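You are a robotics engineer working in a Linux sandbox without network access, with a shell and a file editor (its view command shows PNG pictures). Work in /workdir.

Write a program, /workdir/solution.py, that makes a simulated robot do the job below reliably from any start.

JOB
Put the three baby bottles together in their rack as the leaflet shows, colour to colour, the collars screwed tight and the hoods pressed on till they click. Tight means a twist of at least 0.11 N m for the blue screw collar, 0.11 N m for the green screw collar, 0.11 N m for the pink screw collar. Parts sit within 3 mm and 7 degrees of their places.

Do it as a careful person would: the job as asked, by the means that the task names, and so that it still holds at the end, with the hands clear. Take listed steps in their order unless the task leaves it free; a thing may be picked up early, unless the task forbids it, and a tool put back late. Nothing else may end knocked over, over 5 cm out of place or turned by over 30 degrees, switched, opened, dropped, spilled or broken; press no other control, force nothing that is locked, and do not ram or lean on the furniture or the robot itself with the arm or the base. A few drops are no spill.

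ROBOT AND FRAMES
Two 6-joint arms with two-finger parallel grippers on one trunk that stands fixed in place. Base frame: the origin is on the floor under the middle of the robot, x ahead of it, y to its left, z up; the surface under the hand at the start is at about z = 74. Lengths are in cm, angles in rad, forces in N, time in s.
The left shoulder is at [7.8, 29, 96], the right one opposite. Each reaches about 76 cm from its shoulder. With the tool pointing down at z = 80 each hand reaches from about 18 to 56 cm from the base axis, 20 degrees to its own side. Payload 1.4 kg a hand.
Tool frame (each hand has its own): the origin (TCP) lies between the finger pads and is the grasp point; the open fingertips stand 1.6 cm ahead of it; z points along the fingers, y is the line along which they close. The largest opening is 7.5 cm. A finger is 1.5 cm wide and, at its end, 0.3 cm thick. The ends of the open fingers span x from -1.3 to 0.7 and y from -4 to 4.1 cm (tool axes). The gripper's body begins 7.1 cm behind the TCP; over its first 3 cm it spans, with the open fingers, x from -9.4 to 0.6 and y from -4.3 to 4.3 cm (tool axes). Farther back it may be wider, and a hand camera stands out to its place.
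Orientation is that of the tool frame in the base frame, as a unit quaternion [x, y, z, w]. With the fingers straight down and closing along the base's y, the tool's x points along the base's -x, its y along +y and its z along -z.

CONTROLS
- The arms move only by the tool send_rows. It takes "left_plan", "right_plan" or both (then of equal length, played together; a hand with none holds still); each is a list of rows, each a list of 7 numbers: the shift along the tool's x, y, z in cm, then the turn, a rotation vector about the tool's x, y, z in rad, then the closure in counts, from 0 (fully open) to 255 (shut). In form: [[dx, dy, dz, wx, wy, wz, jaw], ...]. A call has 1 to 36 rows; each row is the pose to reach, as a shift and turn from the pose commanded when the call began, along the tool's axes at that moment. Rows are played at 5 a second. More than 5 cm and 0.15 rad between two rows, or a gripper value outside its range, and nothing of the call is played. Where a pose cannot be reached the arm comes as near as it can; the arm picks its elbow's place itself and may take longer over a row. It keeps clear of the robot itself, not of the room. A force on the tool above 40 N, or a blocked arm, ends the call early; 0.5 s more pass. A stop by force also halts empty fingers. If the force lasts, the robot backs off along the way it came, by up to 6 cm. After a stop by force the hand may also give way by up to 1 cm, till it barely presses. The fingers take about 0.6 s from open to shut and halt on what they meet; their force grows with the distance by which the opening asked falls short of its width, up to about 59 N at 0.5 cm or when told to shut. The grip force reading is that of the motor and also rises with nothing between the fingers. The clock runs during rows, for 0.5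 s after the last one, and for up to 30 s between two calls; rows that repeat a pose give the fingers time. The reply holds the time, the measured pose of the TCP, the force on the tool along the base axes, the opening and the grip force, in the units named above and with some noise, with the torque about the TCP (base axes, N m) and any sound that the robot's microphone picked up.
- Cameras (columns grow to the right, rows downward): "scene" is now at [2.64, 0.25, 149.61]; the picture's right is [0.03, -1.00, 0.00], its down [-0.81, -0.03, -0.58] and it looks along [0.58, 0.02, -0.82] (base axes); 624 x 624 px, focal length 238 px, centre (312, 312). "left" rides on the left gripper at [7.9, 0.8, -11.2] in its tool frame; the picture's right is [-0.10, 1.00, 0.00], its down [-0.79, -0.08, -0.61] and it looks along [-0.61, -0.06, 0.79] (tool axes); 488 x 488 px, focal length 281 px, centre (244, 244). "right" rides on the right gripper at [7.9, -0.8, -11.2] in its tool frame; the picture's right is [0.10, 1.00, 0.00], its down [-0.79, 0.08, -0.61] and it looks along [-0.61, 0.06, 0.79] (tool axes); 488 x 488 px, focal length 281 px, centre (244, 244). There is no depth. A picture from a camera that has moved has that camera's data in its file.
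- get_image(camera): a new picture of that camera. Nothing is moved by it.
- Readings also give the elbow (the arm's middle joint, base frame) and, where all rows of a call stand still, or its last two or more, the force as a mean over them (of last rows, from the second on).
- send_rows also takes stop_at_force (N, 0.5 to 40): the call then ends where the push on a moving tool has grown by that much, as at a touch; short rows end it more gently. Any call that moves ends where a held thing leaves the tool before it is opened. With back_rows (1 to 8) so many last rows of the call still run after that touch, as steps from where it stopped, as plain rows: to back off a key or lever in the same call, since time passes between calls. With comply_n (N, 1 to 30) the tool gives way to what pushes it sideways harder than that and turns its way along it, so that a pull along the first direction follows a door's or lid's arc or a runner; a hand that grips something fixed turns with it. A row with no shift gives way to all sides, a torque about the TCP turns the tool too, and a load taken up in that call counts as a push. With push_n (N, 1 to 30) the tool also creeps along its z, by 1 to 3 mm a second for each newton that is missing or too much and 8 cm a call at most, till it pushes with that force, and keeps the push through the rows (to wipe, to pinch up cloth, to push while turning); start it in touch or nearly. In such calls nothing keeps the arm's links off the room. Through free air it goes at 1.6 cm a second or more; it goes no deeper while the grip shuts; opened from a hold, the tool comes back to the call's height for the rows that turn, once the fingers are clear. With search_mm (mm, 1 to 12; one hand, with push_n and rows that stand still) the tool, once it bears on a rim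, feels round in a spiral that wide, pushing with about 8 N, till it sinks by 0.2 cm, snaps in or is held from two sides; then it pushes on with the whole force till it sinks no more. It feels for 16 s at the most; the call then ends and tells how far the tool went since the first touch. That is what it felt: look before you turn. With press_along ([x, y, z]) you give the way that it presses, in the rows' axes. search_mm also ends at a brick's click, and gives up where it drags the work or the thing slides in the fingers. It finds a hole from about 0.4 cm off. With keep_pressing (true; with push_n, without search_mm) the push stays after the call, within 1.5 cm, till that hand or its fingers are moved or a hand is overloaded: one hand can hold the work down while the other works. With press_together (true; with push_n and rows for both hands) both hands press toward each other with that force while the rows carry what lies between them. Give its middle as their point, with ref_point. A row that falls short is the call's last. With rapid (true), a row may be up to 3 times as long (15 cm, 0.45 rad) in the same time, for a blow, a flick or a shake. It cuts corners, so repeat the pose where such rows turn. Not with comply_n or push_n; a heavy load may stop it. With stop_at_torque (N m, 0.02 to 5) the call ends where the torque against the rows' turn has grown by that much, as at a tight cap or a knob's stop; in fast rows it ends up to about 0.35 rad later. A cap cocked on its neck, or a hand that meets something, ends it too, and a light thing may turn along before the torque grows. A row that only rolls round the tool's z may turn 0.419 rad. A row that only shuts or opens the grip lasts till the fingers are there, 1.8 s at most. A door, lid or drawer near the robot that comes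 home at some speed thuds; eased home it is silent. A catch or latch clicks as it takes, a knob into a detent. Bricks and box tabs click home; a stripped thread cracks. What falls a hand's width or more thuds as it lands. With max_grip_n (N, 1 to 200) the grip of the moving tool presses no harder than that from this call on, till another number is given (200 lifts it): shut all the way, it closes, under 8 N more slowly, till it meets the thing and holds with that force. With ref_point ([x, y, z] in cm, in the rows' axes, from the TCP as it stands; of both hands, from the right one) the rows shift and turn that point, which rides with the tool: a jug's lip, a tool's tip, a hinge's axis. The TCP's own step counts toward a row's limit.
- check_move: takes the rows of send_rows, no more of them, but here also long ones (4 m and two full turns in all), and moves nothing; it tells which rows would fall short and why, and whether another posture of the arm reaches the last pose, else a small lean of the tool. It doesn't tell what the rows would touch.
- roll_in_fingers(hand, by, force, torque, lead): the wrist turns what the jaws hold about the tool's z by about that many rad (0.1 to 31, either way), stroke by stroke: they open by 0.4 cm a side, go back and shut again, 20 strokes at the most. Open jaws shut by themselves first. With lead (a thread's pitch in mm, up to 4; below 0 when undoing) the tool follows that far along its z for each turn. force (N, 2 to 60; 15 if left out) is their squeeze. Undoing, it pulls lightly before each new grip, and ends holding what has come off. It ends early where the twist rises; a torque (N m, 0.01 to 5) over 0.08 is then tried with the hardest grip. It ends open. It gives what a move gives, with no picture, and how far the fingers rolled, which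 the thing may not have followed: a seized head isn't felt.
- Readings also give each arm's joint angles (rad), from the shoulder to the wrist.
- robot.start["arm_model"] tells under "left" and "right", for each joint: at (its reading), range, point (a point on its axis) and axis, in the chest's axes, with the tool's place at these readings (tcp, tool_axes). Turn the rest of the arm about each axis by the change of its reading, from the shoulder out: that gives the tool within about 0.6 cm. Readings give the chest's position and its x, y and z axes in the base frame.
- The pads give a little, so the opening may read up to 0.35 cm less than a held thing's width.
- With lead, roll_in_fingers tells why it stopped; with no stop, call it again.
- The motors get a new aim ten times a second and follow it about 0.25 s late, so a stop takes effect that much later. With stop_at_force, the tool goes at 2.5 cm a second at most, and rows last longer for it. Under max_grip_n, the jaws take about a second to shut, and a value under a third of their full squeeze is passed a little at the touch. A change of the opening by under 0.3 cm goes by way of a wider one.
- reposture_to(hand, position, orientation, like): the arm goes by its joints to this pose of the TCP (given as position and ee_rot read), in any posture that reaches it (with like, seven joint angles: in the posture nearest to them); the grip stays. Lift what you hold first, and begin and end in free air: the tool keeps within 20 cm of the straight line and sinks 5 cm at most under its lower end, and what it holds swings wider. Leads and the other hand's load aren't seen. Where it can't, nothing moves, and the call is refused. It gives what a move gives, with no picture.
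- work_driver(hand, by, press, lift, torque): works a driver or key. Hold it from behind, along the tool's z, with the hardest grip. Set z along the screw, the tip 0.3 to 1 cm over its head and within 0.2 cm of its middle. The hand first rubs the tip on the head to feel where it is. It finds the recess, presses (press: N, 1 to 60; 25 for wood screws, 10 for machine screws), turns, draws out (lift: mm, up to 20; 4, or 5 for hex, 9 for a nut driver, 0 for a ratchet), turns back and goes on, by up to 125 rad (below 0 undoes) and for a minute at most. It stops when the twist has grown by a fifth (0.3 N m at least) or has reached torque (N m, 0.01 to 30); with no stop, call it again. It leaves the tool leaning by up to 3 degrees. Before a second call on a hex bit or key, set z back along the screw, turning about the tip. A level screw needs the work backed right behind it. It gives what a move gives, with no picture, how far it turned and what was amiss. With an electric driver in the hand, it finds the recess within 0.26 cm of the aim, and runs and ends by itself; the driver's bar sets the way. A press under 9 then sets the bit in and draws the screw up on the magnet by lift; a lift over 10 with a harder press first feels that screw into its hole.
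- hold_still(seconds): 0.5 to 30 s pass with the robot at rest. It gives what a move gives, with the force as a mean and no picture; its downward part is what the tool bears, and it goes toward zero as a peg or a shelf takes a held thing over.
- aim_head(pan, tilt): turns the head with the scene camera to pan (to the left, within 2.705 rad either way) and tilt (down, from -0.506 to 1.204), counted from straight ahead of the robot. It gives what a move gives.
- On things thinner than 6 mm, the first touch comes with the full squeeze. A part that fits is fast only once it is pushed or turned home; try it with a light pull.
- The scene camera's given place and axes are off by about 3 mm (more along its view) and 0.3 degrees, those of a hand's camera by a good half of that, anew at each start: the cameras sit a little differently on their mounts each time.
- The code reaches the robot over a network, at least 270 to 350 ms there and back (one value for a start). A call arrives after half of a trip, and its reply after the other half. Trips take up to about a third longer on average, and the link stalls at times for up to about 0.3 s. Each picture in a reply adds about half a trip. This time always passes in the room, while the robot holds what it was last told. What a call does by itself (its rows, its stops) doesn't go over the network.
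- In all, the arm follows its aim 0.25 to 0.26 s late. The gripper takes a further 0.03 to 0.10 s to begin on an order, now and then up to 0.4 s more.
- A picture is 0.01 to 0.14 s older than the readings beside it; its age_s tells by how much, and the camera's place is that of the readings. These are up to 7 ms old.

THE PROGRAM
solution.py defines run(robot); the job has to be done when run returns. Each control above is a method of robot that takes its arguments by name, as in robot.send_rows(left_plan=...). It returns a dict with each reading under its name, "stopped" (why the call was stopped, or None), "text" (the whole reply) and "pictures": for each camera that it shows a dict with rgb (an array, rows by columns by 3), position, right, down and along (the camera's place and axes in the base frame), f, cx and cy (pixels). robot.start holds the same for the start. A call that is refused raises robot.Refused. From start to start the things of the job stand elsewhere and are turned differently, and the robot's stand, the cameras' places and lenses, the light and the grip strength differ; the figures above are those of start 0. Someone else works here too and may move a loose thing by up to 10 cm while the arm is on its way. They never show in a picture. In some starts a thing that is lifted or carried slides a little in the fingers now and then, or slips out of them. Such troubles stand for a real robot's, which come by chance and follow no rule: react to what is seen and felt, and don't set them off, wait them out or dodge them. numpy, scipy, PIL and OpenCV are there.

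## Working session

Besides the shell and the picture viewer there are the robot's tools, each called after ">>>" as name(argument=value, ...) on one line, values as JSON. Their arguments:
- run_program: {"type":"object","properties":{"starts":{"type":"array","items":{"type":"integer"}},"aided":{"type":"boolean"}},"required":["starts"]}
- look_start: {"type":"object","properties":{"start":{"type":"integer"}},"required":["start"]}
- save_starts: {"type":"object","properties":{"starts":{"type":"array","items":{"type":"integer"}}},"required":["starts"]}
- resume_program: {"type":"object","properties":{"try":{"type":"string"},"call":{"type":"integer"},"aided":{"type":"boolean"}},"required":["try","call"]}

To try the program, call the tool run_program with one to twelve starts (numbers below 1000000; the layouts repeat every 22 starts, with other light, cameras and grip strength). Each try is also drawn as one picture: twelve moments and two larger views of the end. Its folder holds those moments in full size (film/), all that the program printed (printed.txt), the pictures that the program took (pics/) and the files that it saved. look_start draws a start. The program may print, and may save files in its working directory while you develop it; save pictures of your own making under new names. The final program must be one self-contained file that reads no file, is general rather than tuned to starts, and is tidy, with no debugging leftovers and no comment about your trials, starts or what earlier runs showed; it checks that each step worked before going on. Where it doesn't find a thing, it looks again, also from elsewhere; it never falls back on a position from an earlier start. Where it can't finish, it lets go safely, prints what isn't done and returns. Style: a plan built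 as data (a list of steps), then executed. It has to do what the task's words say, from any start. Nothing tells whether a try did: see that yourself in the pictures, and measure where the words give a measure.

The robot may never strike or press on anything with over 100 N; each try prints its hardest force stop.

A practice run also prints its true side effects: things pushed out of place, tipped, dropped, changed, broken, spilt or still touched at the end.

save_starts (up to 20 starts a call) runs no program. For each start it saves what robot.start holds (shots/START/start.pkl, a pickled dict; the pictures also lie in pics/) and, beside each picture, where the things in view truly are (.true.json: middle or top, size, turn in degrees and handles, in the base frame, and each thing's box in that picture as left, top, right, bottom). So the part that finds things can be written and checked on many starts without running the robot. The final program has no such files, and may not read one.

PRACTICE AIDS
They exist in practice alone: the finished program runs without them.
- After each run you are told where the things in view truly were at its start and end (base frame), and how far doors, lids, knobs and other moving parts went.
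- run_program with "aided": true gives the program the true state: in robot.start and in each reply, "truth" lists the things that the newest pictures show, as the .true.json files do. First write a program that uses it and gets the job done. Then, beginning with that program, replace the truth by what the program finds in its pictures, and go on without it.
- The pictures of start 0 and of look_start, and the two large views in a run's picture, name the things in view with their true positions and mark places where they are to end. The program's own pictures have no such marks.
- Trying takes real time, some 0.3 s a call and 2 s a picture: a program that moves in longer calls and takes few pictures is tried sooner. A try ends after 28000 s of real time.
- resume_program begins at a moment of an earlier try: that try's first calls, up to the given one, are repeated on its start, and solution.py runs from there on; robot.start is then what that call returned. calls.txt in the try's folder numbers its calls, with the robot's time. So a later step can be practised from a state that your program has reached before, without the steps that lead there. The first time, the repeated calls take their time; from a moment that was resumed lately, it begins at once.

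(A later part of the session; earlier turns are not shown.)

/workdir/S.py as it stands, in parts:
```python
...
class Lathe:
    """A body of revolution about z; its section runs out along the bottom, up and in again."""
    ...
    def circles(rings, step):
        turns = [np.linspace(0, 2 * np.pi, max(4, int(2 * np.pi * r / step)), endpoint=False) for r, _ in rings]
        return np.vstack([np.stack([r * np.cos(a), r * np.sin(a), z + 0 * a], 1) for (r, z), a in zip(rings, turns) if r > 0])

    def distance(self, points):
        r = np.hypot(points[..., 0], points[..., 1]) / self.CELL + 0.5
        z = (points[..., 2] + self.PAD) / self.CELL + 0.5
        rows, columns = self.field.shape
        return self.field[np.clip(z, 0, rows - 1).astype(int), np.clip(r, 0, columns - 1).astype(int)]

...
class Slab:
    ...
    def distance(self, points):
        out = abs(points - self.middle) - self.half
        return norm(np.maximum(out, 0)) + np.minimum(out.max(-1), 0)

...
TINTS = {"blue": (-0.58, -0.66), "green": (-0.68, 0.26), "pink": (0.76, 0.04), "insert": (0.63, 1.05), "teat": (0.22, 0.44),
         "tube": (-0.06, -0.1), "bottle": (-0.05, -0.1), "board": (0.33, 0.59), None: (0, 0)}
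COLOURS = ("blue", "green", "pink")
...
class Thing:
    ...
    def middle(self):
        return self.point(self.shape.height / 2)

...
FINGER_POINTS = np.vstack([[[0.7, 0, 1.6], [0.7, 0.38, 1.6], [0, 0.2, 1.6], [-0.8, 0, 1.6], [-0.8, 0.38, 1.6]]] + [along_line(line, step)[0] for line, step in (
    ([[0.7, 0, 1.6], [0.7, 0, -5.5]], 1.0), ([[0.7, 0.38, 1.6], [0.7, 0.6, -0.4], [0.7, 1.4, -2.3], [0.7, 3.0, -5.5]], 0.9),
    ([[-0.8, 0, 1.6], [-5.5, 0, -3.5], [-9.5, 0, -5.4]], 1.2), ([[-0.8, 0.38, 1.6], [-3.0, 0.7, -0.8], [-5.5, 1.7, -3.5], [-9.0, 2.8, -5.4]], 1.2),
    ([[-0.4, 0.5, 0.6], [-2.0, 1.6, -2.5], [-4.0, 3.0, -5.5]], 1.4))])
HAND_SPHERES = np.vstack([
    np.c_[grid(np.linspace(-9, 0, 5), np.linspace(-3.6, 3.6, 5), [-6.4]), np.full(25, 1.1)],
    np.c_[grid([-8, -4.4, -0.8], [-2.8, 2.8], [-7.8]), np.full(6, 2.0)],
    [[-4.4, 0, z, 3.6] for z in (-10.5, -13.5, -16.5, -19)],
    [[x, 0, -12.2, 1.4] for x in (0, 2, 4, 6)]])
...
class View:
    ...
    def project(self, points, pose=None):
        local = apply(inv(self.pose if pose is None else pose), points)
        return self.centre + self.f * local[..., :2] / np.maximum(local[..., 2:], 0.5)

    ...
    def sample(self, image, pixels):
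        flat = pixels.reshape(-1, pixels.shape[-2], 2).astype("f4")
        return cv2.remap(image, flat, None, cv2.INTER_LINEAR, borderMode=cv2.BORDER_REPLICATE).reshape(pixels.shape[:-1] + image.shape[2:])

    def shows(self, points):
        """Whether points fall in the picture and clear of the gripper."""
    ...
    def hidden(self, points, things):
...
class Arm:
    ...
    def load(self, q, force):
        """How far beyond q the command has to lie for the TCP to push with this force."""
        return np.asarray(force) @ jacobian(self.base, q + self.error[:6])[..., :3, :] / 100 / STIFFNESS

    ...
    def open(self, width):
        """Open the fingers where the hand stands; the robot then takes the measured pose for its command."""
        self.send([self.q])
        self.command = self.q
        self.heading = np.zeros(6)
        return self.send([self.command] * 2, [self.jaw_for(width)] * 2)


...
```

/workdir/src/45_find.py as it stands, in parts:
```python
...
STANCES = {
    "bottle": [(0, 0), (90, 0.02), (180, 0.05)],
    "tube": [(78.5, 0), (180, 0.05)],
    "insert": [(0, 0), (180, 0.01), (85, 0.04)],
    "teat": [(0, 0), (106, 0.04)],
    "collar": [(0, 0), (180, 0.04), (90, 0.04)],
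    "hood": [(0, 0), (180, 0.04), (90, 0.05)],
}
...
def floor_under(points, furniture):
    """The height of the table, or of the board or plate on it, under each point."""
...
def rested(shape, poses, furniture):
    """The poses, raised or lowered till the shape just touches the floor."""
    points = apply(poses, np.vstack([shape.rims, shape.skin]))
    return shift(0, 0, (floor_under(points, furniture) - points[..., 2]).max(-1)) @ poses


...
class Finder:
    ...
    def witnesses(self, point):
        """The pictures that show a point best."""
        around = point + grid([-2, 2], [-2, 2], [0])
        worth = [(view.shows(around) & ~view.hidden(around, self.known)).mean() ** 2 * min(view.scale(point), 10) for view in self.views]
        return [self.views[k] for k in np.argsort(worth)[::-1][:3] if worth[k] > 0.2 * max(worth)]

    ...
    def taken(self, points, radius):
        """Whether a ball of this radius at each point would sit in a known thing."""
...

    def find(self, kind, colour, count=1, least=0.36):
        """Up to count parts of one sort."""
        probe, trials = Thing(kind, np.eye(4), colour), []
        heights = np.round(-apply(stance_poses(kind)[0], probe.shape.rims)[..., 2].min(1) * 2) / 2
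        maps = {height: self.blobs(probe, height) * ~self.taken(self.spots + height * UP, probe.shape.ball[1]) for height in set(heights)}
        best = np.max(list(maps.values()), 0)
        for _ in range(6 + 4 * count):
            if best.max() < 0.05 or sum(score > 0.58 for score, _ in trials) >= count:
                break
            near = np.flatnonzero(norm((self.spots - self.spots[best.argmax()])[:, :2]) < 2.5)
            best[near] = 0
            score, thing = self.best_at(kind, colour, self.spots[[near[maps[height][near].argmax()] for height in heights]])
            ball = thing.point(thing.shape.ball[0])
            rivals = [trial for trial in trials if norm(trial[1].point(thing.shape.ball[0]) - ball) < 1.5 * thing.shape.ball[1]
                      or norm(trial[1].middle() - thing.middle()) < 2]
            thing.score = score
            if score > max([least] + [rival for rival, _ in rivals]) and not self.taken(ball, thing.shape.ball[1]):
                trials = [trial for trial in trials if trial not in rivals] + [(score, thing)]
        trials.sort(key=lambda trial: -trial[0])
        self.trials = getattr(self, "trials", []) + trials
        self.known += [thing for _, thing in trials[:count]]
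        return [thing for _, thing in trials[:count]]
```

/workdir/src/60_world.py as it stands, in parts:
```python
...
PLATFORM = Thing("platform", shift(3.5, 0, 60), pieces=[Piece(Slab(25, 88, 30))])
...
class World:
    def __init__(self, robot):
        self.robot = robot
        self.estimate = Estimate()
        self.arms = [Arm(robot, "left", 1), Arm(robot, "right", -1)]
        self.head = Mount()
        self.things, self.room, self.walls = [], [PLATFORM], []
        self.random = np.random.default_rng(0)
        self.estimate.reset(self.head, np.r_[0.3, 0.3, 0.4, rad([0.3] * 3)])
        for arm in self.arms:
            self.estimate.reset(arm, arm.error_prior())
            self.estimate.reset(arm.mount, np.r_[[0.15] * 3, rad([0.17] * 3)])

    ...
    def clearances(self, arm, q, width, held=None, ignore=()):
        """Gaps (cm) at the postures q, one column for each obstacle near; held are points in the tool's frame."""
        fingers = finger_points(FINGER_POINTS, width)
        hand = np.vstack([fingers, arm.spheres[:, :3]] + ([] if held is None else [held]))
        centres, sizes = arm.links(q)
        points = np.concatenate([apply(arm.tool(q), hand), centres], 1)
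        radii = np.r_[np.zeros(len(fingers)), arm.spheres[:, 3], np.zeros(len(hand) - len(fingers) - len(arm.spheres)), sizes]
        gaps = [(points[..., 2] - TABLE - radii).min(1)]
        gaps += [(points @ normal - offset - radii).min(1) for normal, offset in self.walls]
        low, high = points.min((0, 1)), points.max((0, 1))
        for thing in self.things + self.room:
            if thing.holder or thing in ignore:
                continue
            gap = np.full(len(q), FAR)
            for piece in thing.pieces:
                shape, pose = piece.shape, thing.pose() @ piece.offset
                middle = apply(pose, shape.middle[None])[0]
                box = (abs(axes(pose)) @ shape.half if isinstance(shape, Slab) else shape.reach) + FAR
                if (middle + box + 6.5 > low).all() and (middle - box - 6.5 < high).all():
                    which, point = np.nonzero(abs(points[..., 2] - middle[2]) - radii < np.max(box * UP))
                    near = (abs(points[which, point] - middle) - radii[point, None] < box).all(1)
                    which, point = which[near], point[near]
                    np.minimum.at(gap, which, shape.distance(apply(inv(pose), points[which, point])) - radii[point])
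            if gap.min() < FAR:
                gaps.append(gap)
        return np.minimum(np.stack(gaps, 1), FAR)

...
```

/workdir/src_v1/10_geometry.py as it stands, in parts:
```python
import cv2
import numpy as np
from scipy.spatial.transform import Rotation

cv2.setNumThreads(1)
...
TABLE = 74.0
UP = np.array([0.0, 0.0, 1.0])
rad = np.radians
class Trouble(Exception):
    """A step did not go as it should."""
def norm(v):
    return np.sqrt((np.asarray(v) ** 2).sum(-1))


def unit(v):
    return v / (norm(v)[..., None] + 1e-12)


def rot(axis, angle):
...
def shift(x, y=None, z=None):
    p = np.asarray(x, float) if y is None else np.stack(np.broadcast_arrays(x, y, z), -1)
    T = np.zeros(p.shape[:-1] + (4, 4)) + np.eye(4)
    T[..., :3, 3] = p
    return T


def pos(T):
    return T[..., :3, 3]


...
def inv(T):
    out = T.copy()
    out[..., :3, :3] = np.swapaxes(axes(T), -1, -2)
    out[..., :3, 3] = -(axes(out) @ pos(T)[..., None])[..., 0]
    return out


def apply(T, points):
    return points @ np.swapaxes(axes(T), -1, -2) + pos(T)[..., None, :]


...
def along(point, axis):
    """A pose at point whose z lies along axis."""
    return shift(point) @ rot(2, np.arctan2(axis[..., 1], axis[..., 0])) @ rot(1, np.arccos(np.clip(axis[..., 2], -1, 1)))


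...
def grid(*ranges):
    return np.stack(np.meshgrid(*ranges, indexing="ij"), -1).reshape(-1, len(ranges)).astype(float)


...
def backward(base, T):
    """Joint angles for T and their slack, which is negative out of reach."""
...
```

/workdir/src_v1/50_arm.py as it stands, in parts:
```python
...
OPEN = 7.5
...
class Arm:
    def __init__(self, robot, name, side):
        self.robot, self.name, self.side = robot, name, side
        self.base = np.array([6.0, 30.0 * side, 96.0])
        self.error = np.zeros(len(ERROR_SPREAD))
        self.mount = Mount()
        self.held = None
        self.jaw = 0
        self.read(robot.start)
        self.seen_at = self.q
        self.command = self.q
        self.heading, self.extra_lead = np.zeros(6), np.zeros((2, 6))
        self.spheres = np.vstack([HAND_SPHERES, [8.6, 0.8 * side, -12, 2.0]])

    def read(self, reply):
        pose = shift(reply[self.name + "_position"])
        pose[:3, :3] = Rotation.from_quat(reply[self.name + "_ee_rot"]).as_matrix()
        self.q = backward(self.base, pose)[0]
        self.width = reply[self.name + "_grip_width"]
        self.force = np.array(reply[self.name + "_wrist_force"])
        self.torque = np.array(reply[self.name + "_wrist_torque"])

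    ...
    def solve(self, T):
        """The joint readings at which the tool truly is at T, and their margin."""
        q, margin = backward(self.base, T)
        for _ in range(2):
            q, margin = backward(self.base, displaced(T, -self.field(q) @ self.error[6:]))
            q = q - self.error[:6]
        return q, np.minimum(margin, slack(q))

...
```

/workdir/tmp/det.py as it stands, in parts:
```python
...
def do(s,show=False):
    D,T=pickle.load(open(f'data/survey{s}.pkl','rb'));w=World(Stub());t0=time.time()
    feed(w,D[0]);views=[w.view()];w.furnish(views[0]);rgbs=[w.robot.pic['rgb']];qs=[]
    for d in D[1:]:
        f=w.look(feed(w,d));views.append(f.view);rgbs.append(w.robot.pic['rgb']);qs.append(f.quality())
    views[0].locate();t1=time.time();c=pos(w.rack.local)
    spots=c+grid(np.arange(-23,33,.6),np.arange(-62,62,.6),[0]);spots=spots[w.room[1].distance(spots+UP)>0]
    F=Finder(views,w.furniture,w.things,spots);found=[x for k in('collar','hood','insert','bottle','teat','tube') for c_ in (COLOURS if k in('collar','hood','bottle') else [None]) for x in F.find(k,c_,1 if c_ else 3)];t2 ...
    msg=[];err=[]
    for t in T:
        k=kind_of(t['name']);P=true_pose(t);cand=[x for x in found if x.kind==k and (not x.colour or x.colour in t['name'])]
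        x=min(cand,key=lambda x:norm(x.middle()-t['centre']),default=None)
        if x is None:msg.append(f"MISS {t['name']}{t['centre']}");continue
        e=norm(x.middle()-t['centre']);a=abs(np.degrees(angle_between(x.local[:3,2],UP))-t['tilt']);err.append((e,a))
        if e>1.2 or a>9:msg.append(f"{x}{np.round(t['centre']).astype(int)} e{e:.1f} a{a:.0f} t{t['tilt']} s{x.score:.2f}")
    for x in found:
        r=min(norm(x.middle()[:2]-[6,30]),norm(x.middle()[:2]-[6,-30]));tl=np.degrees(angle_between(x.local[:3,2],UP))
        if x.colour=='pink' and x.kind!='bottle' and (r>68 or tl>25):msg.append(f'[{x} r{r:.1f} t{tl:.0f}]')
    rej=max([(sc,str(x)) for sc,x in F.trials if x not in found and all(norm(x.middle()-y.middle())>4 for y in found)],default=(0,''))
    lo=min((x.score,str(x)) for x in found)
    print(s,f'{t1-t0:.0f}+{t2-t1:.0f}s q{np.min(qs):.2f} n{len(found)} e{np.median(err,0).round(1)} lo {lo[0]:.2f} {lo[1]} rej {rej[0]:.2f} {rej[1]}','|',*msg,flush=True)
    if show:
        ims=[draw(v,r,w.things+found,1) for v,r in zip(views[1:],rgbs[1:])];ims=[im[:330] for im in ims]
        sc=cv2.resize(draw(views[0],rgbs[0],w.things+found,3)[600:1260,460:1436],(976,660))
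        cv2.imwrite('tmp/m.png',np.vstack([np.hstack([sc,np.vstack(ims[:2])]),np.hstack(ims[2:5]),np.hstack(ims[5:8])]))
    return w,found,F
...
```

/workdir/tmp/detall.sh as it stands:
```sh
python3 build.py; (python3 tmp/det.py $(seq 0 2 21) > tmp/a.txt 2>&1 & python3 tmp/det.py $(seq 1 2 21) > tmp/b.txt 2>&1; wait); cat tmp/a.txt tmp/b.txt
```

```bash
cd /workdir && tail -n 90 runs/018_start0/solution.py; ls runs; ls start0/pics
```

```text
    w.rack=w.add(Thing('rack',shift(x,y,TABLE),pieces=[(np.eye(4),PLATE)]+ring),ON_TABLE*[.5,.5,1,1,1,1])
    w.boards=[w.add(Thing('board',shift(x-2.9,y+s*30.5,TABLE),pieces=[(np.eye(4),BOARD)]+[(shift(k*9.5,0,0),POST) for k in (-1,0,1) if s>0]),ON_TABLE*[1.5,1.5,1,1,1,1]) for s in (1,-1)]
    w.walls=[(np.array([0,-1.,0]),-(y+63))]
    w.room.append(Thing('leaflet',shift(x+25,y,TABLE),pieces=[(np.eye(4),Slab(14,46,30))]))
def begin(robot):
    rob=ROBOT[0]=Rec(robot);w=World(rob)
    for a in w.arms:w.park(a)
    rob.aim_head(pan=0,tilt=1.0)
    v=w.view();furnish(w,v,51.3,-2.2)
    for t in rob.truth:
        k=kind_of(t['name'])
        if k in SHAPES:w.add(Thing(k,true_pose(t),t['name'].split()[0] if k in('bottle','collar','hood') else None),np.r_[.1,.1,.05,[.02 if t['tilt'] else .003]*3])
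    f=Fit(v,w.things,w.estimate)
    for t in [w.rack]+w.boards:f.find_thing(t)
    f.refine((3,2,2));f.commit()
    return rob,w
def near(w,kind,x,y): return min((t for t in w.things if t.kind==kind),key=lambda t:norm(t.middle()[:2]-[x,y]))
def choose(w,arm,thing,seat,leans,pinch=None):
    best=None
    for h in holds_for(thing.kind,leans):
        if pinch and abs(h.width-pinch)>.1:continue
        a=rate(w,arm,thing.pose()@rot(2,SPINS)@h.pose,h.opening,(0,1.5,3,6))
        if np.isinf(a.min()):continue
        b=rate(w,arm,seat@rot(2,SPINS)@h.pose,h.width+1.2,(0,2,4,7),ignore=[thing]) if seat is not None else np.zeros(1)
        c=a.min()+b.min()+h.cost
        if best is None or c<best[0]:best=c,h,SPINS[a.argmin()]
    log('choose',thing,best[0],'lean',np.degrees(np.arccos(-best[1].pose[2,2])).round(),'w',best[1].width,'spin',np.degrees(best[2]))
    return best[1:]
def up(T,z):return shift(0,0,z)@T
def pick(w,arm,thing,hold,spin,force=20):
    log('PICK',thing)
    goal=lambda:thing.pose()@rot(2,spin)@hold.pose
    top=apply(thing.pose(),thing.shape.surface())[:,2].max();rise=top+3.7-goal()[2,3]
    w.travel(arm,up(goal(),rise),hold.opening)
    w.estimate.loosen(thing,np.r_[.2,.2,.03,[.01]*3]);w.look(arm,[thing])
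    arm.follow(arm.straight(up(goal(),rise-1.5)));pass;w.look(arm)
    arm.follow(arm.straight(goal()));w.look(arm);arm.settle(goal(),.15,.12)
    r=arm.close(force);log('gripped',arm.width,r[arm.name+'_grasp_force'])
    w.attach(arm,thing,np.r_[.15,.15,.15,[.04]*3]);
    arm.follow(arm.straight(up(arm.tool(),4)));w.look(arm,[thing]);tell(w.robot,thing)
    log('inhand',pos(thing.local),thing.local[:3,2],'planned',pos(inv(hold.pose)),inv(hold.pose)[:3,2])
def place(w,arm,seat,entry,stop=0.,width=None,release=True):
    thing=arm.held;log('PLACE',thing);width=arm.width
    c=rate(w,arm,seat()@rot(2,SPINS)@inv(thing.local),width+1.2,(stop,2,4,entry+2.5));spin=SPINS[c.argmin()];log('cost',c.min())
    goal=lambda:seat()@rot(2,spin)@inv(thing.local)
    w.travel(arm,up(goal(),entry+2.5));w.estimate.loosen(thing,np.r_[.05,.05,.05,[.01]*3]);w.look(arm,[thing])
    arm.follow(arm.straight(up(goal(),entry+.5)));w.look(arm);arm.settle(up(goal(),entry+.4),point=pos(thing.local));w.look(arm);tell(w.robot,thing)
    arm.follow(arm.straight(up(goal(),stop),.4),free=False);w.look(arm);tell(w.robot,thing)
    if release:let_go(w,arm,seat)
    return goal
def let_go(w,arm,seat):
    thing=arm.held
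    arm.open(arm.width+1.6);w.detach(arm,np.r_[.1,.1,.2,[.02]*3]);thing.local=seat()
    w.look(arm,[thing]);tell(w.robot,thing)
    arm.follow(arm.straight(up(arm.tool(),5)));w.look(arm);log('seated',thing,pos(thing.local),thing.local[:3,2],'seat',pos(seat()))
def mark(w,name): snapshot(w,name+'.pkl');log('MARK',name,w.robot.n);print('MARK',name,w.robot.n)

def resume(robot,run_,name,n):
    rob=ROBOT[0]=Rec(robot,n);w=restore(f'/workdir/runs/{run_}/{name}.pkl',rob);return rob,w
def place_tube(w,arm,seat):
    thing=arm.held;log('PLACE',thing);width=arm.width
    c=rate(w,arm,seat()@rot(2,SPINS)@inv(thing.local),width+1.2,(1.2,2,4,10));spin=SPINS[c.argmin()];log('cost',c.min())
    goal=lambda:seat()@rot(2,spin)@inv(thing.local)
    back=-unit(goal()[:3,2]*[1,1,0])
    w.travel(arm,shift(back*7+UP*8)@goal());w.estimate.loosen(thing,np.r_[.05,.05,.05,[.01]*3]);w.look(arm,[thing]);tell(w.robot,thing)
    arm.follow(arm.straight(shift(back*5+UP*9.3)@goal(),2));arm.follow(arm.straight(up(goal(),9.1)));w.look(arm);tell(w.robot,thing)
    arm.settle(up(goal(),9.1),.3,.4,point=pos(thing.local))
    arm.follow(arm.straight(up(goal(),4)));w.look(arm);tell(w.robot,thing)
    arm.settle(up(goal(),4),.1,.4,point=pos(thing.local))
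    arm.follow(arm.straight(up(goal(),1.1),.5),free=False);w.look(arm);tell(w.robot,thing)
    let_go(w,arm,seat)
def tr(rob,at=(51.2,-11.4)):
    log('    TR',*[f"{t['name'].split()[-1]} {t['centre']} {t['yaw']:.0f} {t['tilt']};" for t in rob.truth if norm(np.array(t['centre'][:2])-at)<3 and t['name'].split()[-1] not in('insert','tube')])
def run(robot):
    rob,w=resume(robot,'016_start0','turn2',186);L,R=w.arms
    c=near(w,'collar',51.2,-11.4)
    h=holds_for('collar',[20])[0]
    at=lambda s:shift(pos(c.pose()))@rot(2,s)@h.pose
    s0,s1=1.6,-.8;s=s1
    for k in range(6):
        R.follow(R.solve(at(np.linspace(s,s0,20)[1:]))[0]);w.estimate.loosen(c,np.r_[.1,.1,.1,.01,.01,.01]);w.look(R,[c]);R.settle(at(s0),.15,.25,2)
        R.close(45)
        F=UP*-20
        q=R.solve(at(s0))[0];R.send([R.q+R.load(q,F*f) for f in(.25,.5,.75,1)]);w.view(R);tr(rob)
        for a in np.linspace(s0,s1,5)[:-1]:
            p=R.solve(at(np.linspace(a,a-.6,7)[1:]))[0]
            R.follow(p,load=R.load(p,F),free=False);w.view(R);tr(rob)
        R.send([R.q+R.load(R.q,F*f) for f in(.6,.3,0)])
        R.open(6.8);s=s1
        mark(w,f'turn{k}')
002_start1
004_start1
005_start0
005_start10
005_start2
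005_start4
006_start41
007_start0
008_start0
008_start2
008_start4
009_start0
010_start0
011_start0
012_start0
013_start0
014_start0
015_start0
016_start0
017_start0
018_start0
019_start0
020_start0
021_start0
021_start7
022_start0
022_start1
022_start10
022_start2
022_start3
022_start4
022_start5
022_start6
022_start7
022_start8
022_start9
023_start11
023_start12
023_start13
023_start14
023_start15
023_start16
023_start17
023_start18
023_start19
023_start20
023_start21
024_start0
000_left.json
000_left.png
000_right.json
000_right.png
000_scene.json
000_scene.png
```

View /workdir/start0/pics/000_scene.png

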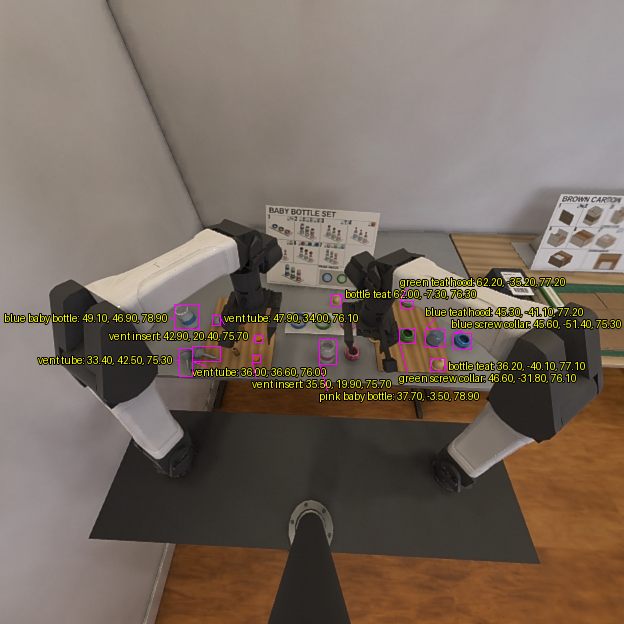

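```bash
cd /workdir && grep -h '!!' runs/*/log.txt | sed 's/#[0-9]* t=[0-9.]* //' | sed 's/[0-9.]\+/N/g' | sort | uniq -c | sort -rn | cut -c1-330 | head -30; grep -rhi -E 'sound|thud|click' runs/*/printed.txt runs/*/calls.txt | cut -c1-250 | sort | uniq -c | sort -rn | head; python3 - <<'E'
import pickle
d=pickle.load(open('/workdir/shots/0/start.pkl','rb'));print(d.keys())
E
ls runs/018_start0 | head -30; head -c 600 runs/018_start0/calls.txt; cat tmp/x3.py 2>/dev/null | head -40; ls tmp | head -100
```

```text
      3   !! stopped in row N (left hand): the force on the tool changed by as much as was asked; the commanded pose now lies on the row's line, as far along as the tool got stopped in row N (left hand): the force on the tool changed by as much as was asked; the commanded pose now lies on the row's line, as far along as the tool
      1   !!  left hand out of reach, approached as far as the arm can: row N (row N: the arm can't take that pose from this posture; short by N cm and N rad)
dict_keys(['stopped', 'text', 'time', 'left_position', 'left_ee_rot', 'left_wrist_force', 'left_wrist_torque', 'left_grip_width', 'left_grasp_force', 'left_joint angles', 'left_elbow', 'right_position', 'right_ee_rot', 'right_wrist_force', 'right_wrist_torque', 'right_grip_width', 'right_grasp_force', 'right_joint angles', 'right_elbow', 'chest position', 'chest axes', 'head pan, tilt', 'pictures', 'arm_model'])
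calls.pkl
calls.txt
film
film.png
log.txt
pics
printed.txt
snap
solution.py
turn0.pkl
turn1.pkl
turn2.pkl
turn3.pkl
turn4.pkl
turn5.pkl
1 2.6 s send_rows
2 5.3 s send_rows
3 6.5 s aim_head
4 6.8 s get_image
5 11.1 s send_rows
6 11.5 s get_image
7 14.0 s send_rows
8 14.1 s get_image
9 17.2 s send_rows
10 17.6 s get_image
11 19.6 s send_rows
12 20.8 s send_rows
13 23.3 s send_rows
14 25.7 s send_rows
15 25.9 s get_image
16 28.8 s send_rows
17 29.2 s get_image
18 32.0 s send_rows
19 32.1 s get_image
20 34.0 s send_rows
21 35.5 s send_rows
22 37.0 s send_rows
23 38.4 s send_rows
24 38.6 s get_image
25 41.6 s send_rows
26 42.0 s get_image
27 43.5 s send_rows
28 44.7 s send_rows
29 45.1 s get_image
30 48.2 s send_rows
31 48.6 s get_a.png
a.txt
a1.py
a2.py
b.png
b.txt
b2.py
c2.py
col.pkl
col.py
det.py
detall.sh
e.py
e1.py
e2.py
e3.py
f1.py
fr.py
fr2.py
g.py
g2.py
k.py
k2.py
k3.py
m.png
m0.png
m1.png
m2.png
m3.png
mask.py
mask_left.png
mask_right.png
plot.py
r0.pkl
r1.pkl
scenes2.pkl
seed.py
seed2.py
x1.py
x2.py
```

```bash
cd /workdir && grep -h -A1 'LOOK' runs/01[3-6]_start0/log.txt | grep -E 'LOOK' | cut -c1-170 | head -40; grep -h -E 'PICK|PLACE|inhand|gripped|seated|choose' runs/01[0-6]_start0/log.txt | cut -c1-170 | head -60
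```

```text
  #4 LOOK q=0.87 n=766  rack:[-0.26 -0.01 -0.  ]/0d s0.95 board:[-1.69 -1.06 -0.  ]/1d s0.88 board:[-0.31  0.04 -0.  ]/0d s1.00
  #6 LOOK q=0.70 n=946 r dp [-0.09  0.4   0.2 ] dw [ 0.7 -2.3  0.8] pink bottle:[-0.15  0.03 -0.  ]/1d s0.67
  #8 LOOK q=0.70 n=887 r dp [-0.12  0.09 -0.  ] dw [ 0.  -0.4  0.2]
  #10 LOOK q=0.62 n=670 r dp [-0.04 -0.06 -0.06] dw [-0.  -0.1  0. ]
  #15 LOOK q=0.77 n=717 r dp [-0.05  0.01 -0.08] dw [-0.  -0.   0.1] pink bottle:[-0.19  0.05 -0.08]/1d s0.51
  #17 LOOK q=0.77 n=847 r dp [-0.23 -0.35 -0.21] dw [ 0.2  0.  -0.4] pink bottle:[-0.05 -0.07 -0.01]/1d s0.60
  #19 LOOK q=0.76 n=882 r dp [ 0.05 -0.11  0.03] dw [ 0.  -0.1 -0.1] pink bottle:[ 0.  0. -0.]/0d s0.38
  #24 LOOK q=0.80 n=869 r dp [-0.06 -0.03 -0.07] dw [-0.1  0.2 -0. ] pink bottle:[-0. -0. -0.]/0d s0.36
  #26 LOOK q=0.82 n=841 r dp [ 0.04 -0.03  0.05] dw [ 0.2 -0.2 -0.1] pink bottle:[ 0. -0.  0.]/0d s0.36
  #29 LOOK q=0.77 n=889 r dp [-0.05 -0.01 -0.03] dw [-0.1  0.   0.1] pink bottle:[ 0.12  0.12 -0.06]/1d s0.59
  #31 LOOK q=0.77 n=903 r dp [-0.06 -0.02 -0.03] dw [-0.2  0.  -0. ]
  #34 LOOK q=0.86 n=570 l dp [-0.01 -0.99  0.2 ] dw [-1.9  3.  -1.2]
  #36 LOOK q=0.84 n=522 l dp [-0.08 -0.17 -0.14] dw [0.1 0.6 0.2]
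  #38 LOOK q=0.73 n=520 l dp [0.13 0.03 0.27] dw [ 0.2 -0.1  0. ]
  #43 LOOK q=0.94 n=421 l dp [-0.06 -0.01 -0.3 ] dw [0.2 0.3 0.3] tube:[-0.1  -0.19  0.09]/3d s0.95
  #45 LOOK q=0.77 n=353 l dp [ 1.39  2.22 -0.78] dw [ 1.8 -0.3  0.6] tube:[-0.06 -0.07 -0.04]/0d s0.72
  #48 LOOK q=0.64 n=287 l dp [-0.32 -0.29 -0.05] dw [-0.1  0.5 -0.1] tube:[-0.02 -0.    0.01]/0d s0.86
  #51 LOOK q=0.61 n=336 l dp [-0.14 -0.06 -0.24] dw [0.8 0.4 0.1] tube:[-0.01  0.   -0.  ]/0d s0.91
  #54 LOOK q=0.39 n=386 l dp [ 0.11 -0.01 -0.19] dw [-0.1  0.  -0.2] tube:[-0.  0. -0.]/0d s0.89
  #57 LOOK q=0.46 n=433 l dp [ 0.05 -0.01 -0.01] dw [0.1 0.1 0.1] tube:[-0.07 -0.04  0.1 ]/1d s0.78
  #59 LOOK q=0.61 n=366 l dp [-0.04 -0.03  0.2 ] dw [ 0.8  0.4 -0.4]
  #61 LOOK q=0.77 n=947 l dp [ 0.6  -0.43 -0.07] dw [-0.4  1.1  0.3]
  #63 LOOK q=0.73 n=1016 l dp [0.08 0.19 0.11] dw [-0.2  0.   0.2]
  #65 LOOK q=0.78 n=813 l dp [0.08 0.03 0.12] dw [ 0.  -0.  -0.1]
  #68 LOOK q=0.63 n=890 l dp [-0.11 -0.02 -0.3 ] dw [0.3 0.3 0. ] insert:[-0.   -0.19 -0.05]/1d s0.95
  #70 LOOK q=0.81 n=583 l dp [ 0.91  0.34 -0.09] dw [0.9 0.8 0. ] insert:[-0.15 -0.02  0.  ]/1d s0.92
  #72 LOOK q=0.74 n=705 l dp [ 0.26  0.01 -0.08] dw [ 0.1 -0.   0.1] insert:[ 0.  0. -0.]/0d s0.37
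  #74 LOOK q=0.76 n=752 l dp [ 0.05  0.04 -0.1 ] dw [0.2 0.  0.2] insert:[ 0.01 -0.   -0.01]/0d s0.43
  #76 LOOK q=0.80 n=788 l dp [ 0.02 -0.02  0.09] dw [-0.2  0.1 -0.1] insert:[0. 0. 0.]/0d s0.46
  #79 LOOK q=0.79 n=873 l dp [-0.02 -0.01 -0.13] dw [ 0.1  0.2 -0.1] insert:[-0.03  0.05  0.14]/0d s0.81
  #81 LOOK q=0.89 n=542 l dp [ 0.1  -0.07 -0.25] dw [ 0.3  0.4 -0. ]
  #84 LOOK q=0.77 n=828 r dp [ 0.06 -0.13  0.27] dw [-0.1 -0.2 -0.1]
  #86 LOOK q=0.80 n=758 r dp [-0.01 -0.04 -0.01] dw [ 0.1 -0.1 -0.1]
  #88 LOOK q=0.83 n=626 r dp [-0.04 -0.05 -0.06] dw [ 0.  -0.1 -0.2]
  #91 LOOK q=0.77 n=674 r dp [-0.03  0.   -0.  ] dw [-0.1  0.1  0. ] teat:[-0.06 -0.03  0.04]/1d s0.87
  #93 LOOK q=0.78 n=1105 r dp [ 0.09 -0.12  0.09] dw [-0.1  0.2 -0.1] teat:[-0.16 -0.01 -0.01]/1d s0.82
  #95 LOOK q=0.79 n=1059 r dp [-0.09  0.09 -0.03] dw [0.1 0.1 0.1] teat:[-0.    0.    0.01]/0d s0.45
  #97 LOOK q=0.81 n=1076 r dp [-0.01 -0.01  0.04] dw [-0.  -0.1 -0. ] teat:[-0.  0.  0.]/0d s0.44
  #99 LOOK q=0.82 n=1004 r dp [-0.09  0.15  0.  ] dw [ 0.1 -0.3  0.4] teat:[-0.  0.  0.]/0d s0.60
  #102 LOOK q=0.81 n=1093 r dp [-0.01 -0.02 -0.04] dw [-0.1  0.1 -0.1]
choose tube 6.437543910911648 lean 80.0 w 4.05 spin 270.0
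PICK tube
gripped 3.81 13.3
inhand [ 7.66 -0.24  2.04] [-0.99  0.03 -0.16] planned [ 7.68 -0.    1.85] [-0.98  0.   -0.17]
PLACE tube
seated tube [ 50.98 -11.56  77.1 ] [-0.04 -0.02  1.  ] seat [ 51.23 -11.46  76.79]
choose insert 2.8702851970772696 lean 40.0 w 2.2 spin 345.0
PICK insert
gripped 0.0 45.3
inhand [ 2.79 -0.24  0.83] [-0.73 -0.06 -0.68] planned [ 1.12 -0.    2.39] [-0.64  0.   -0.77]
PLACE insert
seated insert [ 50.74 -11.65  85.78] [-0.02 -0.03  1.  ] seat [ 50.69 -11.64  85.11]
choose pink bottle 0.27869522667289376 lean 10.0 w 5.1 spin 37.5
PICK pink bottle
gripped 5.07 15.6
inhand [1.07 0.03 6.44] [-0.18  0.   -0.98] planned [ 1.11 -0.    6.6 ] [-0.17  0.   -0.98]
PLACE pink bottle
seated pink bottle [ 51.29 -11.4   74.75] [0.02 0.01 1.  ] seat [ 51.17 -11.54  74.8 ]
choose tube 6.696603614390736 lean 80.0 w 4.05 spin 277.5
PICK tube
gripped 3.8 16.4
inhand [ 7.48 -0.43  1.83] [-0.99  0.05 -0.15] planned [ 7.68 -0.    1.85] [-0.98  0.   -0.17]
PLACE tube
seated tube [ 51.2  -11.41  76.79] [0.01 0.   1.  ] seat [ 51.34 -11.39  76.71]
choose insert 3.1384933029263937 lean 50.0 w 2.2 spin 345.0
PICK insert
gripped 2.2 14.9
inhand [ 1.3  -0.06  2.15] [-0.75 -0.03 -0.66] planned [ 1.34 -0.    2.17] [-0.77  0.   -0.64]
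PLACE insert
seated insert [ 51.19 -11.3   85.  ] [0.01 0.   1.  ] seat [ 51.29 -11.43  84.84]
choose teat 2.7891514829150292 lean 20.0 w 3.14 spin 7.499999999999999
PICK teat
gripped 3.03 16.3
inhand [ 0.39 -0.03  2.35] [-0.36  0.   -0.93] planned [ 0.58 -0.    2.4 ] [-0.34  0.   -0.94]
PLACE teat
seated teat [ 51.19 -11.46  84.75] [0.01 0.   1.  ] seat [ 51.27 -11.43  84.74]
choose green collar 2.4905760028078157 lean 20.0 w 5.1 spin 0.0
PICK green collar
gripped 4.95 14.0
inhand [ 0.28 -0.07  1.99] [-0.33  0.   -0.94] planned [ 0.5  -0.    2.06] [-0.34  0.   -0.94]
PLACE green collar
choose pink collar 2.5118580618173 lean 20.0 w 5.1 spin 29.999999999999996
PICK pink collar
gripped 5.05 16.0
inhand [ 0.48 -0.03  2.14] [-0.34  0.   -0.94] planned [ 0.5  -0.    2.06] [-0.34  0.   -0.94]
PLACE pink collar
```

```bash
cd /workdir && rm src/70_handling.py && cat > src/70_planner.py <<'E'
# ---------------------------------------------------------------------------
# Choosing how to take a part to its seat: at once, or by way of free spots where it is gripped anew.
# ---------------------------------------------------------------------------

# Where a part may be pinched: a height on its axis, how far ahead of the TCP that point lies, the width there and a cost.
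PINCHES = {
    "bottle": [(6.4, 0.3, 5.1, 0), (9.3, 0.7, 4.2, 0.6), (2.5, 0.3, 5.08, 1.5)],
    "tube": [(7.8, 0.5, 4.02, 0), (7.8, 1.0, 4.02, 0.6)],
    "insert": [(1.75, 1.05, 2.22, 0), (1.9, 1.3, 2.22, 1.5), (1.1, 1.05, 2.22, 0.3), (-0.05, 1.05, 1.8, 1.5)],
    "teat": [(1.7, 0.8, 3.14, 0), (2.2, 1.2, 3.14, 1.5), (3.9, 1.0, 1.12, 3)],
    "collar": [(1.45, 0.7, 5.06, 0), (0.8, 0.7, 5.06, 0.5), (2.0, 1.3, 5.06, 2), (2.6, 1.6, 4.28, 4), (2.6, 2.3, 4.28, 6)],
    "hood": [(2.4, 0.4, 4.93, 0), (3.3, 1.3, 4.82, 2), (3.3, 1.9, 4.8, 4), (3.3, 2.4, 4.76, 6)],
}
LEANS = rad(np.sort(np.r_[np.arange(-174, 181, 6), 57, 63]))
SPINS = rad(np.arange(0, 360, 7.5))
PAD = np.array([p for p in grid(np.linspace(-5.5, 0.7, 63), [0], np.linspace(-3.5, 1.6, 35)) if p[0] > 0.92 * p[2] - 2.28])

# Where the hand halts and looks on the way to a seat (back from it, above it), and from how high a part may be let fall into it.
STATIONS = {
    "bottle": [(0, 4.8), (0, 2.4)],
    "tube": [(6, 9.8), (0, 9.4), (0, 4.0)],
    "insert": [(0, 3.4), (0, 1.25)],
    "teat": [(0, 4.3), (0, 2.2)],
    "collar": [(0, 7.5), (0, 2.6)],
    "hood": [(0, 6.4), (0, 1.4)],
}
FALLS = {"bottle": 0, "tube": 2.4, "insert": 0.3, "teat": 0.3, "collar": 0, "hood": 0}
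RELAY_COST, TOUCHING, SPARE, LIFT = 3.0, 0.12, 1.8, 4.0

Leg = namedtuple("Leg", "arm grip width doubt target fall final")


def crowding(gaps):
    return np.where(gaps < TOUCHING, np.inf, 3 * np.maximum(1.2 - gaps, 0) ** 2)


def opening(width):
    return np.minimum(OPEN, width + SPARE)


def pinch_pose(height, ahead, lean):
    return shift(0, 0, height) @ rot(1, np.pi - lean) @ shift(0, 0, -ahead)


def approach(tools, points):
    """The shifts by which each tool pose is drawn back, between its own z and straight up, till it is clear of the points."""
    x, z = tools[..., :3, 0], tools[..., :3, 2]
    way = unit(x * x[..., 2:] + z * (z[..., 2:] - 1))
    return way * (3.5 + (way @ points.T).max(-1) - (way * pos(tools)).sum(-1))[..., None]


def over_seat(tools, back, height):
    return shift(height * UP - back * unit(tools[..., :3, 2] * [1, 1, 0])) @ tools


def effort(arm, tools):
    """Postures for a stack of rows of tool poses, and what each column of them costs, obstacles aside."""
    q, margin = arm.solve(tools)
    margin, tilt = margin.min(0), np.arccos(-tools[0, :, 2, 2].clip(-1, 1))
    cost = 60 * np.maximum(0.25 - margin, 0) ** 2 + 0.5 * tilt ** 2 + 0.1 * (q[0, :, 4:] ** 2).sum(1) + 4 * tools[0, :, 2, 1] ** 2
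    return q, np.where(margin > 0.04, cost, np.inf)


def hindrance(world, arm, q, width, ignore):
    """What the obstacles add to the cost of each column of postures."""
    gaps = world.clearances(arm, q.reshape(-1, 6), width, ignore=ignore).reshape(q.shape[:2] + (-1,)).min(0)
    return crowding(gaps[:, 1:]).sum(1) + np.where(gaps[:, 0] < TOUCHING, np.inf, 0)


class Holds:
    """The ways to pinch a part, each the tool's pose on it but for a spin about its axis; a held part's own comes last."""

    def __init__(self, thing):
        shape, count = thing.shape, len(LEANS)
        height, ahead, self.widths, self.costs = np.repeat(PINCHES[thing.kind], count, 0).T
        self.poses = pinch_pose(height, ahead, np.resize(LEANS, len(height)))
        touch = shape.distance(apply(self.poses @ shift(0, self.widths / 2, 0), PAD)).min(1)
        body = (shape.distance(apply(self.poses, HAND_SPHERES[:, :3])) - HAND_SPHERES[:, 3]).min(1)
        self.costs = np.where((touch > -0.06) & (touch < 0.11) & (body > 0.6), self.costs, np.inf)
        if thing.holder:
            thing.local = thing.local @ rot(2, -np.arctan2(thing.local[1, 0], thing.local[1, 1]))
            self.own = len(self.poses) + abs(LEANS).argmin()
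            self.poses = np.vstack([self.poses, shift(shape.middle) @ rot(1, LEANS) @ shift(-shape.middle) @ inv(thing.local)])
            self.widths = np.r_[self.widths, np.full(count, thing.holder.width + 0.1)]
            self.costs = np.r_[self.costs, np.where(LEANS == 0, thing.holder.doubt, np.inf)]
        # A squat part may be set down somewhat tilted; the tool then stands as for a neighbouring lean.
        index = np.arange(len(self.poses))[:, None]
        steps = np.arange(-3, 4) if shape.height < 6 else np.arange(-1, 2)
        self.tilted = index - index % count + (index + steps) % count
        self.tilt_costs = 0.2 * steps ** 2


class Site:
    """A pose that a part has or might be given, and what each hold costs there: first a bound, then in full."""

    def __init__(self, planner, pose, toll=np.inf, falls=None):
        self.planner, self.pose, self.toll, self.falls = planner, pose, toll, falls
        self.points = apply(pose, planner.thing.shape.rims[::3])
        holds, world = planner.holds, planner.world
        tools = pose @ rot(2, SPINS) @ holds.poses[:, None]
        self.bounds = np.full((2,) + tools.shape[:2], np.inf)
        useful = np.isfinite(holds.costs[holds.tilted]).any(1) if falls is None else np.isfinite(holds.costs + falls)
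        hold, spin = np.nonzero(useful[:, None] & (tools[..., 2, 2] < 0.25) & (abs(tools[..., 2, 1]) < 0.38))
        for k, arm in enumerate(world.arms):
            poses = self.stages(tools[hold, spin], hold)[[0, -1]]
            tips = apply(poses[0], arm.extremes[:, :3]) + np.outer([1, -1, 1, -1, 0, 0, 0], holds.widths[hold] / 2).T[..., None] * poses[0, :, None, :3, 1]
            gap = (tips[..., 2] - arm.extremes[:, 3] - floor_under(tips, world.furniture)).min(1)
            able = (gap > TOUCHING) & (backward(arm.base, poses[0])[1] > -0.2)
            if able.any():
                self.bounds[k, hold[able], spin[able]] = effort(arm, poses[:, able])[1] + crowding(gap[able] + 0.3)
        if falls is not None:
            self.bounds += (holds.costs + falls)[:, None]
        self.costs, self.spins = self.bounds.min(2), {}
        self.price_putting()

    def stages(self, tools, hold):
        """The tool's poses on the way in and out, the lowest first."""
        if self.falls is None:
            back = approach(tools, self.points)
            return shift(np.array([0 * back, 0.2 * back, 0.5 * back, LIFT * UP + 0 * back, back])) @ tools
        heights = [(0, self.falls[hold, None]), (0, 1.5 + self.falls[hold, None])] + STATIONS[self.planner.thing.kind][::-1]
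        return np.array([over_seat(tools, back, height) for back, height in heights])

    def price_putting(self):
        holds = self.planner.holds
        self.put_costs = self.toll + (self.costs if self.falls is not None else (self.costs[:, holds.tilted] + holds.tilt_costs).min(2))

    def examine(self, k, hold):
        """The full cost of one hold by one arm."""
        if (k, hold) not in self.spins:
            planner, spins = self.planner, np.flatnonzero(np.isfinite(self.bounds[k, hold]))
            arm, ignore = planner.world.arms[k], [planner.thing] + planner.stack * (self.falls is not None)
            q = arm.solve(self.stages(self.pose @ rot(2, SPINS[spins]) @ planner.holds.poses[hold], np.full(len(spins), hold)))[0]
            costs = self.bounds[k, hold, spins] + hindrance(planner.world, arm, q, opening(planner.holds.widths[hold]), ignore)
            self.costs[k, hold], self.spins[k, hold] = costs.min(), SPINS[spins[costs.argmin()]]
            self.price_putting()
        return self.costs[k, hold]


class Planner:
    """Finds the cheapest chain of grips that takes a thing to its seat on a stack."""

    def __init__(self, world, thing, seat, stack):
        self.world, self.thing, self.stack, self.holds = world, thing, stack, Holds(thing)
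        if not thing.holder:
            thing.local = along(pos(thing.local), thing.local[:3, 2])
        self.sites = [Site(self, seat, 0, self.falls(seat)), Site(self, thing.pose())]
        if thing.holder:
            start, own = self.sites[1], (world.arms.index(thing.holder), self.holds.own)
            start.costs[:] = np.inf
            start.costs[own] = start.spins[own] = 0

    def falls(self, seat):
        """From how high each hold has to let the thing fall, so that the hand stays off the stack."""
        limit, holds = FALLS[self.thing.kind], self.holds
        heights = np.linspace(limit, 0, 1 + int(limit / 0.1))
        fingers = apply(holds.poses @ shift(0, holds.widths / 2, 0), FINGER_POINTS)
        hand = np.concatenate([fingers, apply(holds.poses, self.world.arms[0].spheres[:, :3])], 1)
        radii = np.r_[np.zeros(len(FINGER_POINTS)), self.world.arms[0].spheres[:, 3] + 0.4]
        falls, clear = np.full(len(hand), np.inf), np.ones(len(hand), bool)
        for height in heights:
            for other in self.stack:
                clear &= (other.distance(apply(shift(0, 0, height) @ seat, hand)) - radii).min(1) > TOUCHING
            falls[clear] = height
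        return falls

    def free_spots(self):
        """A few level spots with room round them, before the rack and on the boards."""
        world, reach = self.world, self.thing.shape.reach
        corners = np.vstack([apply(thing.local, grid([-1, 1], [-1, 1], [0]) * thing.shape.half) for thing in world.furniture])
        spots = grid(*[np.arange(corners[:, k].min() + 3, corners[:, k].max() - 3, 1.5) for k in (0, 1)], [TABLE])
        floors = floor_under(spots[:, None] + Lathe.circles([(reach + 0.5, 0), (reach / 2, 0)], 1.0), world.furniture)
        spots = spots[np.ptp(floors, axis=1) == 0]
        others = np.vstack([apply(thing.pose() @ piece.offset, piece.shape.rims) for thing in world.things if thing is not self.thing
                            for piece in thing.pieces if isinstance(piece.shape, Lathe)])
        room = cKDTree(others[:, :2]).query(spots[:, :2])[0] - reach
        spots, room = spots[room > 1.5], room[room > 1.5]
        wishes = pos(world.rack.local) + [[-12, 0, 0], [-12, 13, 0], [-12, -13, 0], [-9, 30, 0], [-9, -30, 0], [3, 30, 0], [3, -30, 0]]
        return spots[list({(np.minimum(room, 7) - 0.25 * norm(spots - wish)).argmax() for wish in wishes if len(spots)})]

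    def add_relays(self):
        shape, upright = self.thing.shape, self.thing.pose()[2, 2] > 0.8 and self.thing.kind != "tube" and not self.thing.holder
        for spot in self.free_spots():
            for tilt, odds in STANCES[self.thing.kind]:
                if tilt == 0 or (tilt < 180 and not upright):
                    for heading in rad(np.arange(0, 360 if tilt else 1, 30)):
                        pose = rested(shape, shift(spot) @ rot(2, heading) @ rot(1, rad(tilt)) @ shift(-shape.middle), self.world.furniture)
                        self.sites.append(Site(self, pose, RELAY_COST + 50 * odds))

    def shortest(self):
        """The chain that is cheapest by what is known so far, as (site, arm, hold, next site) for each leg."""
        take, put = np.array([site.costs for site in self.sites]) + self.holds.costs, np.array([site.put_costs for site in self.sites])
        onward, rounds = np.r_[0, np.full(len(take) - 1, np.inf)], []
        for _ in range(4 if len(take) > 2 else 1):
            after = put + onward[:, None, None]
            rounds.append((take + after.min(0), after))
            onward = np.r_[0, rounds[-1][0][1:].min((1, 2))]
        site, chain = 1, []
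        for total, after in rounds[::-1]:
            if site:
                k, hold = np.unravel_index(total[site].argmin(), total[site].shape)
                chain.append((self.sites[site], k, hold, self.sites[site := after[:, k, hold].argmin()]))
        return onward[1], chain

    def price(self, site, k, hold, goal):
        """The full cost of a leg, and the leg as it would be carried out."""
        holds, final = self.holds, goal.falls is not None
        tilt = len(holds.tilt_costs) // 2 if final else (goal.costs[k, holds.tilted[hold]] + holds.tilt_costs).argmin()
        last = holds.tilted[hold, tilt]
        cost = site.examine(k, hold) + holds.costs[hold] + goal.toll + goal.examine(k, last) + holds.tilt_costs[tilt]
        target = rot(2, goal.spins[k, last]) @ holds.poses[last] @ inv(holds.poses[hold])
        return cost, Leg(self.world.arms[k], rot(2, site.spins[k, hold]) @ holds.poses[hold], holds.widths[hold], holds.costs[hold],
                         target if final else rested(self.thing.shape, goal.pose @ target, self.world.furniture),
                         goal.falls[hold] if final else 0.05, final)

    def cheapest(self):
        """The cost and the legs of a chain that is as good as the best."""
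        best = np.inf, []
        while True:
            bound, chain = self.shortest()
            if bound >= best[0] * 0.93 - 0.2:
                return best
            costs, legs = zip(*[self.price(*link) for link in chain])
            if sum(costs) < best[0]:
                best = sum(costs), legs

    def first_leg(self):
        cost, legs = self.cheapest()
        if cost > 7:
            self.add_relays()
            cost, legs = self.cheapest()
        if not legs:
            raise Trouble(f"no grip takes the {self.thing} to its seat")
        return legs[0]
E
python3 - <<'E'
import re
p='/workdir/src/10_geometry.py';s=open(p).read()
s=s.replace("import cv2\nimport numpy as np\nfrom scipy.spatial.transform import Rotation\n","from collections import Counter, namedtuple\n\nimport cv2\nimport numpy as np\nfrom scipy.optimize import linear_sum_assignment\nfrom scipy.spatial import cKDTree\nfrom scipy.spatial.transform import Rotation\n")
open(p,'w').write(s)
p='/workdir/src/50_arm.py';s=open(p).read()
s=s.replace("""        self.spheres = np.vstack([HAND_SPHERES, [8.6, 0.8 * side, -12, 2.0]])
""","""        self.spheres = np.vstack([HAND_SPHERES, [8.4, 0.8 * side, -11.9, 1.75]])
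        self.extremes = np.vstack([grid([0.7, -0.8], [0, 0], [1.6], [0]), grid([-9], [-3.6, 3.6], [-6.4], [1.1]), self.spheres[-1]])
""")
open(p,'w').write(s)
p='/workdir/src/60_world.py';s=open(p).read()
s=s.replace('''        """Gaps (cm) at the postures q, one column for each obstacle near; held are points in the tool's frame."""''','''        """Gaps (cm) at the postures q: a column for the floor and one for each obstacle near; held are points in the tool's frame."""''')
s=s.replace('''                    np.minimum.at(gap, which, shape.distance''','''                    column = gaps[0] if thing in self.furniture and piece is thing.pieces[0] else gap
                    np.minimum.at(column, which, shape.distance''')
s=s.replace("self.things, self.room, self.walls = [], [PLATFORM], []","self.things, self.furniture, self.room, self.walls = [], [], [PLATFORM], []")
open(p,'w').write(s)
p='/workdir/src/45_find.py';s=open(p).read()
s=s.replace('''    def find(self, kind''','''    def band_fits(self, thing):
        """Whether the thing's band, if it has one, shows the thing's own colour."""
        if not thing.shape.band:
            return True
        points, tint = apply(thing.local, Lathe.circles([(thing.shape.radius + 0.02, np.mean(thing.shape.band))], 0.4)), np.zeros(2)
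        for view in self.witnesses(thing.middle()):
            tint += (view.shows(points) & ~view.hidden(points, self.known + [thing])) @ view.sample(view.tones, view.project(points))[:, 1:]
        return thing.colour == max(COLOURS, key=lambda colour: unit(np.array(TINTS[colour])) @ tint)

    def find(self, kind''')
s=s.replace("and not self.taken(ball, thing.shape.ball[1]):","and not self.taken(ball, thing.shape.ball[1]) and self.band_fits(thing):")
s=s.replace('"hood": [(0, 0), (180, 0.04), (90, 0.05)]','"hood": [(0, 0), (180, 0.07), (90, 0.06)]')
open(p,'w').write(s)
p='/workdir/tmp/det.py';s=open(p).read()
s=s.replace("    if show:","    w.robot=None;pickle.dump((w,found,T),open(f'data/world{s}.pkl','wb'))\n    if show:")
open(p,'w').write(s)
E
time bash tmp/detall.sh
```

```text
0 2+17s q0.58 n18 e[0.4 0. ] lo 0.48 pink bottle rej 0.00  | [pink hood r73.2 t0]
2 2+16s q0.61 n18 e[0.2 0. ] lo 0.51 tube rej 0.38 pink bottle |
4 2+17s q0.56 n18 e[0.4 0. ] lo 0.56 tube rej 0.00  | insert[38 50 75] e0.4 a169 t0 s0.71
6 2+23s q0.80 n18 e[0.4 0.5] lo 0.41 tube rej 0.00  | insert[37 42 75] e0.5 a178 t0 s0.52
8 2+24s q0.70 n18 e[0.3 0.1] lo 0.51 teat rej 0.00  |
10 2+22s q0.71 n18 e[0.3 0.8] lo 0.48 green bottle rej 0.00  |
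12 2+29s q0.76 n18 e[0.3 0.1] lo 0.43 green bottle rej 0.00  |
14 2+21s q0.72 n18 e[0.6 0.3] lo 0.48 tube rej 0.00  |
16 2+18s q0.60 n18 e[0.3 0.2] lo 0.45 teat rej 0.00  | green hood[ 28 -34  77] e0.4 a12 t17 s0.72
18 2+20s q0.73 n18 e[0.3 0.3] lo 0.47 pink bottle rej 0.00  | green collar[ 32 -28  76] e0.2 a9 t13 s0.85
20 2+24s q0.63 n18 e[0.5 0.2] lo 0.53 tube rej 0.00  |
1 2+19s q0.79 n17 e[0.3 0. ] lo 0.39 tube rej 0.00  | tube[64 31 75] e18.8 a12 t78 s0.39
3 2+20s q0.55 n18 e[0.6 0.5] lo 0.54 tube rej 0.00  |
5 2+28s q0.72 n18 e[0.7 1. ] lo 0.39 green bottle rej 0.00  | blue bottle[78 26 79] e1.2 a0 t0 s0.63
7 2+28s q0.61 n18 e[0.5 0.1] lo 0.49 green bottle rej 0.00  |
9 2+25s q0.60 n18 e[0.4 0. ] lo 0.50 green bottle rej 0.00  |
11 2+15s q0.69 n18 e[0.5 0. ] lo 0.58 green bottle rej 0.00  |
13 2+21s q0.63 n18 e[0.7 0.8] lo 0.52 pink bottle rej 0.00  |
15 2+19s q0.76 n18 e[0.6 0. ] lo 0.53 pink bottle rej 0.00  | green hood[ 39 -51  77] e0.4 a11 t17 s0.68
17 2+20s q0.56 n18 e[0.5 0. ] lo 0.40 tube rej 0.00  |
19 2+23s q0.71 n18 e[0.5 0.1] lo 0.44 pink bottle rej 0.00  |
21 2+28s q0.75 n18 e[0.5 0.3] lo 0.50 pink bottle rej 0.00  |
real	4m24.571s
user	8m30.183s
sys	0m1.902s
```

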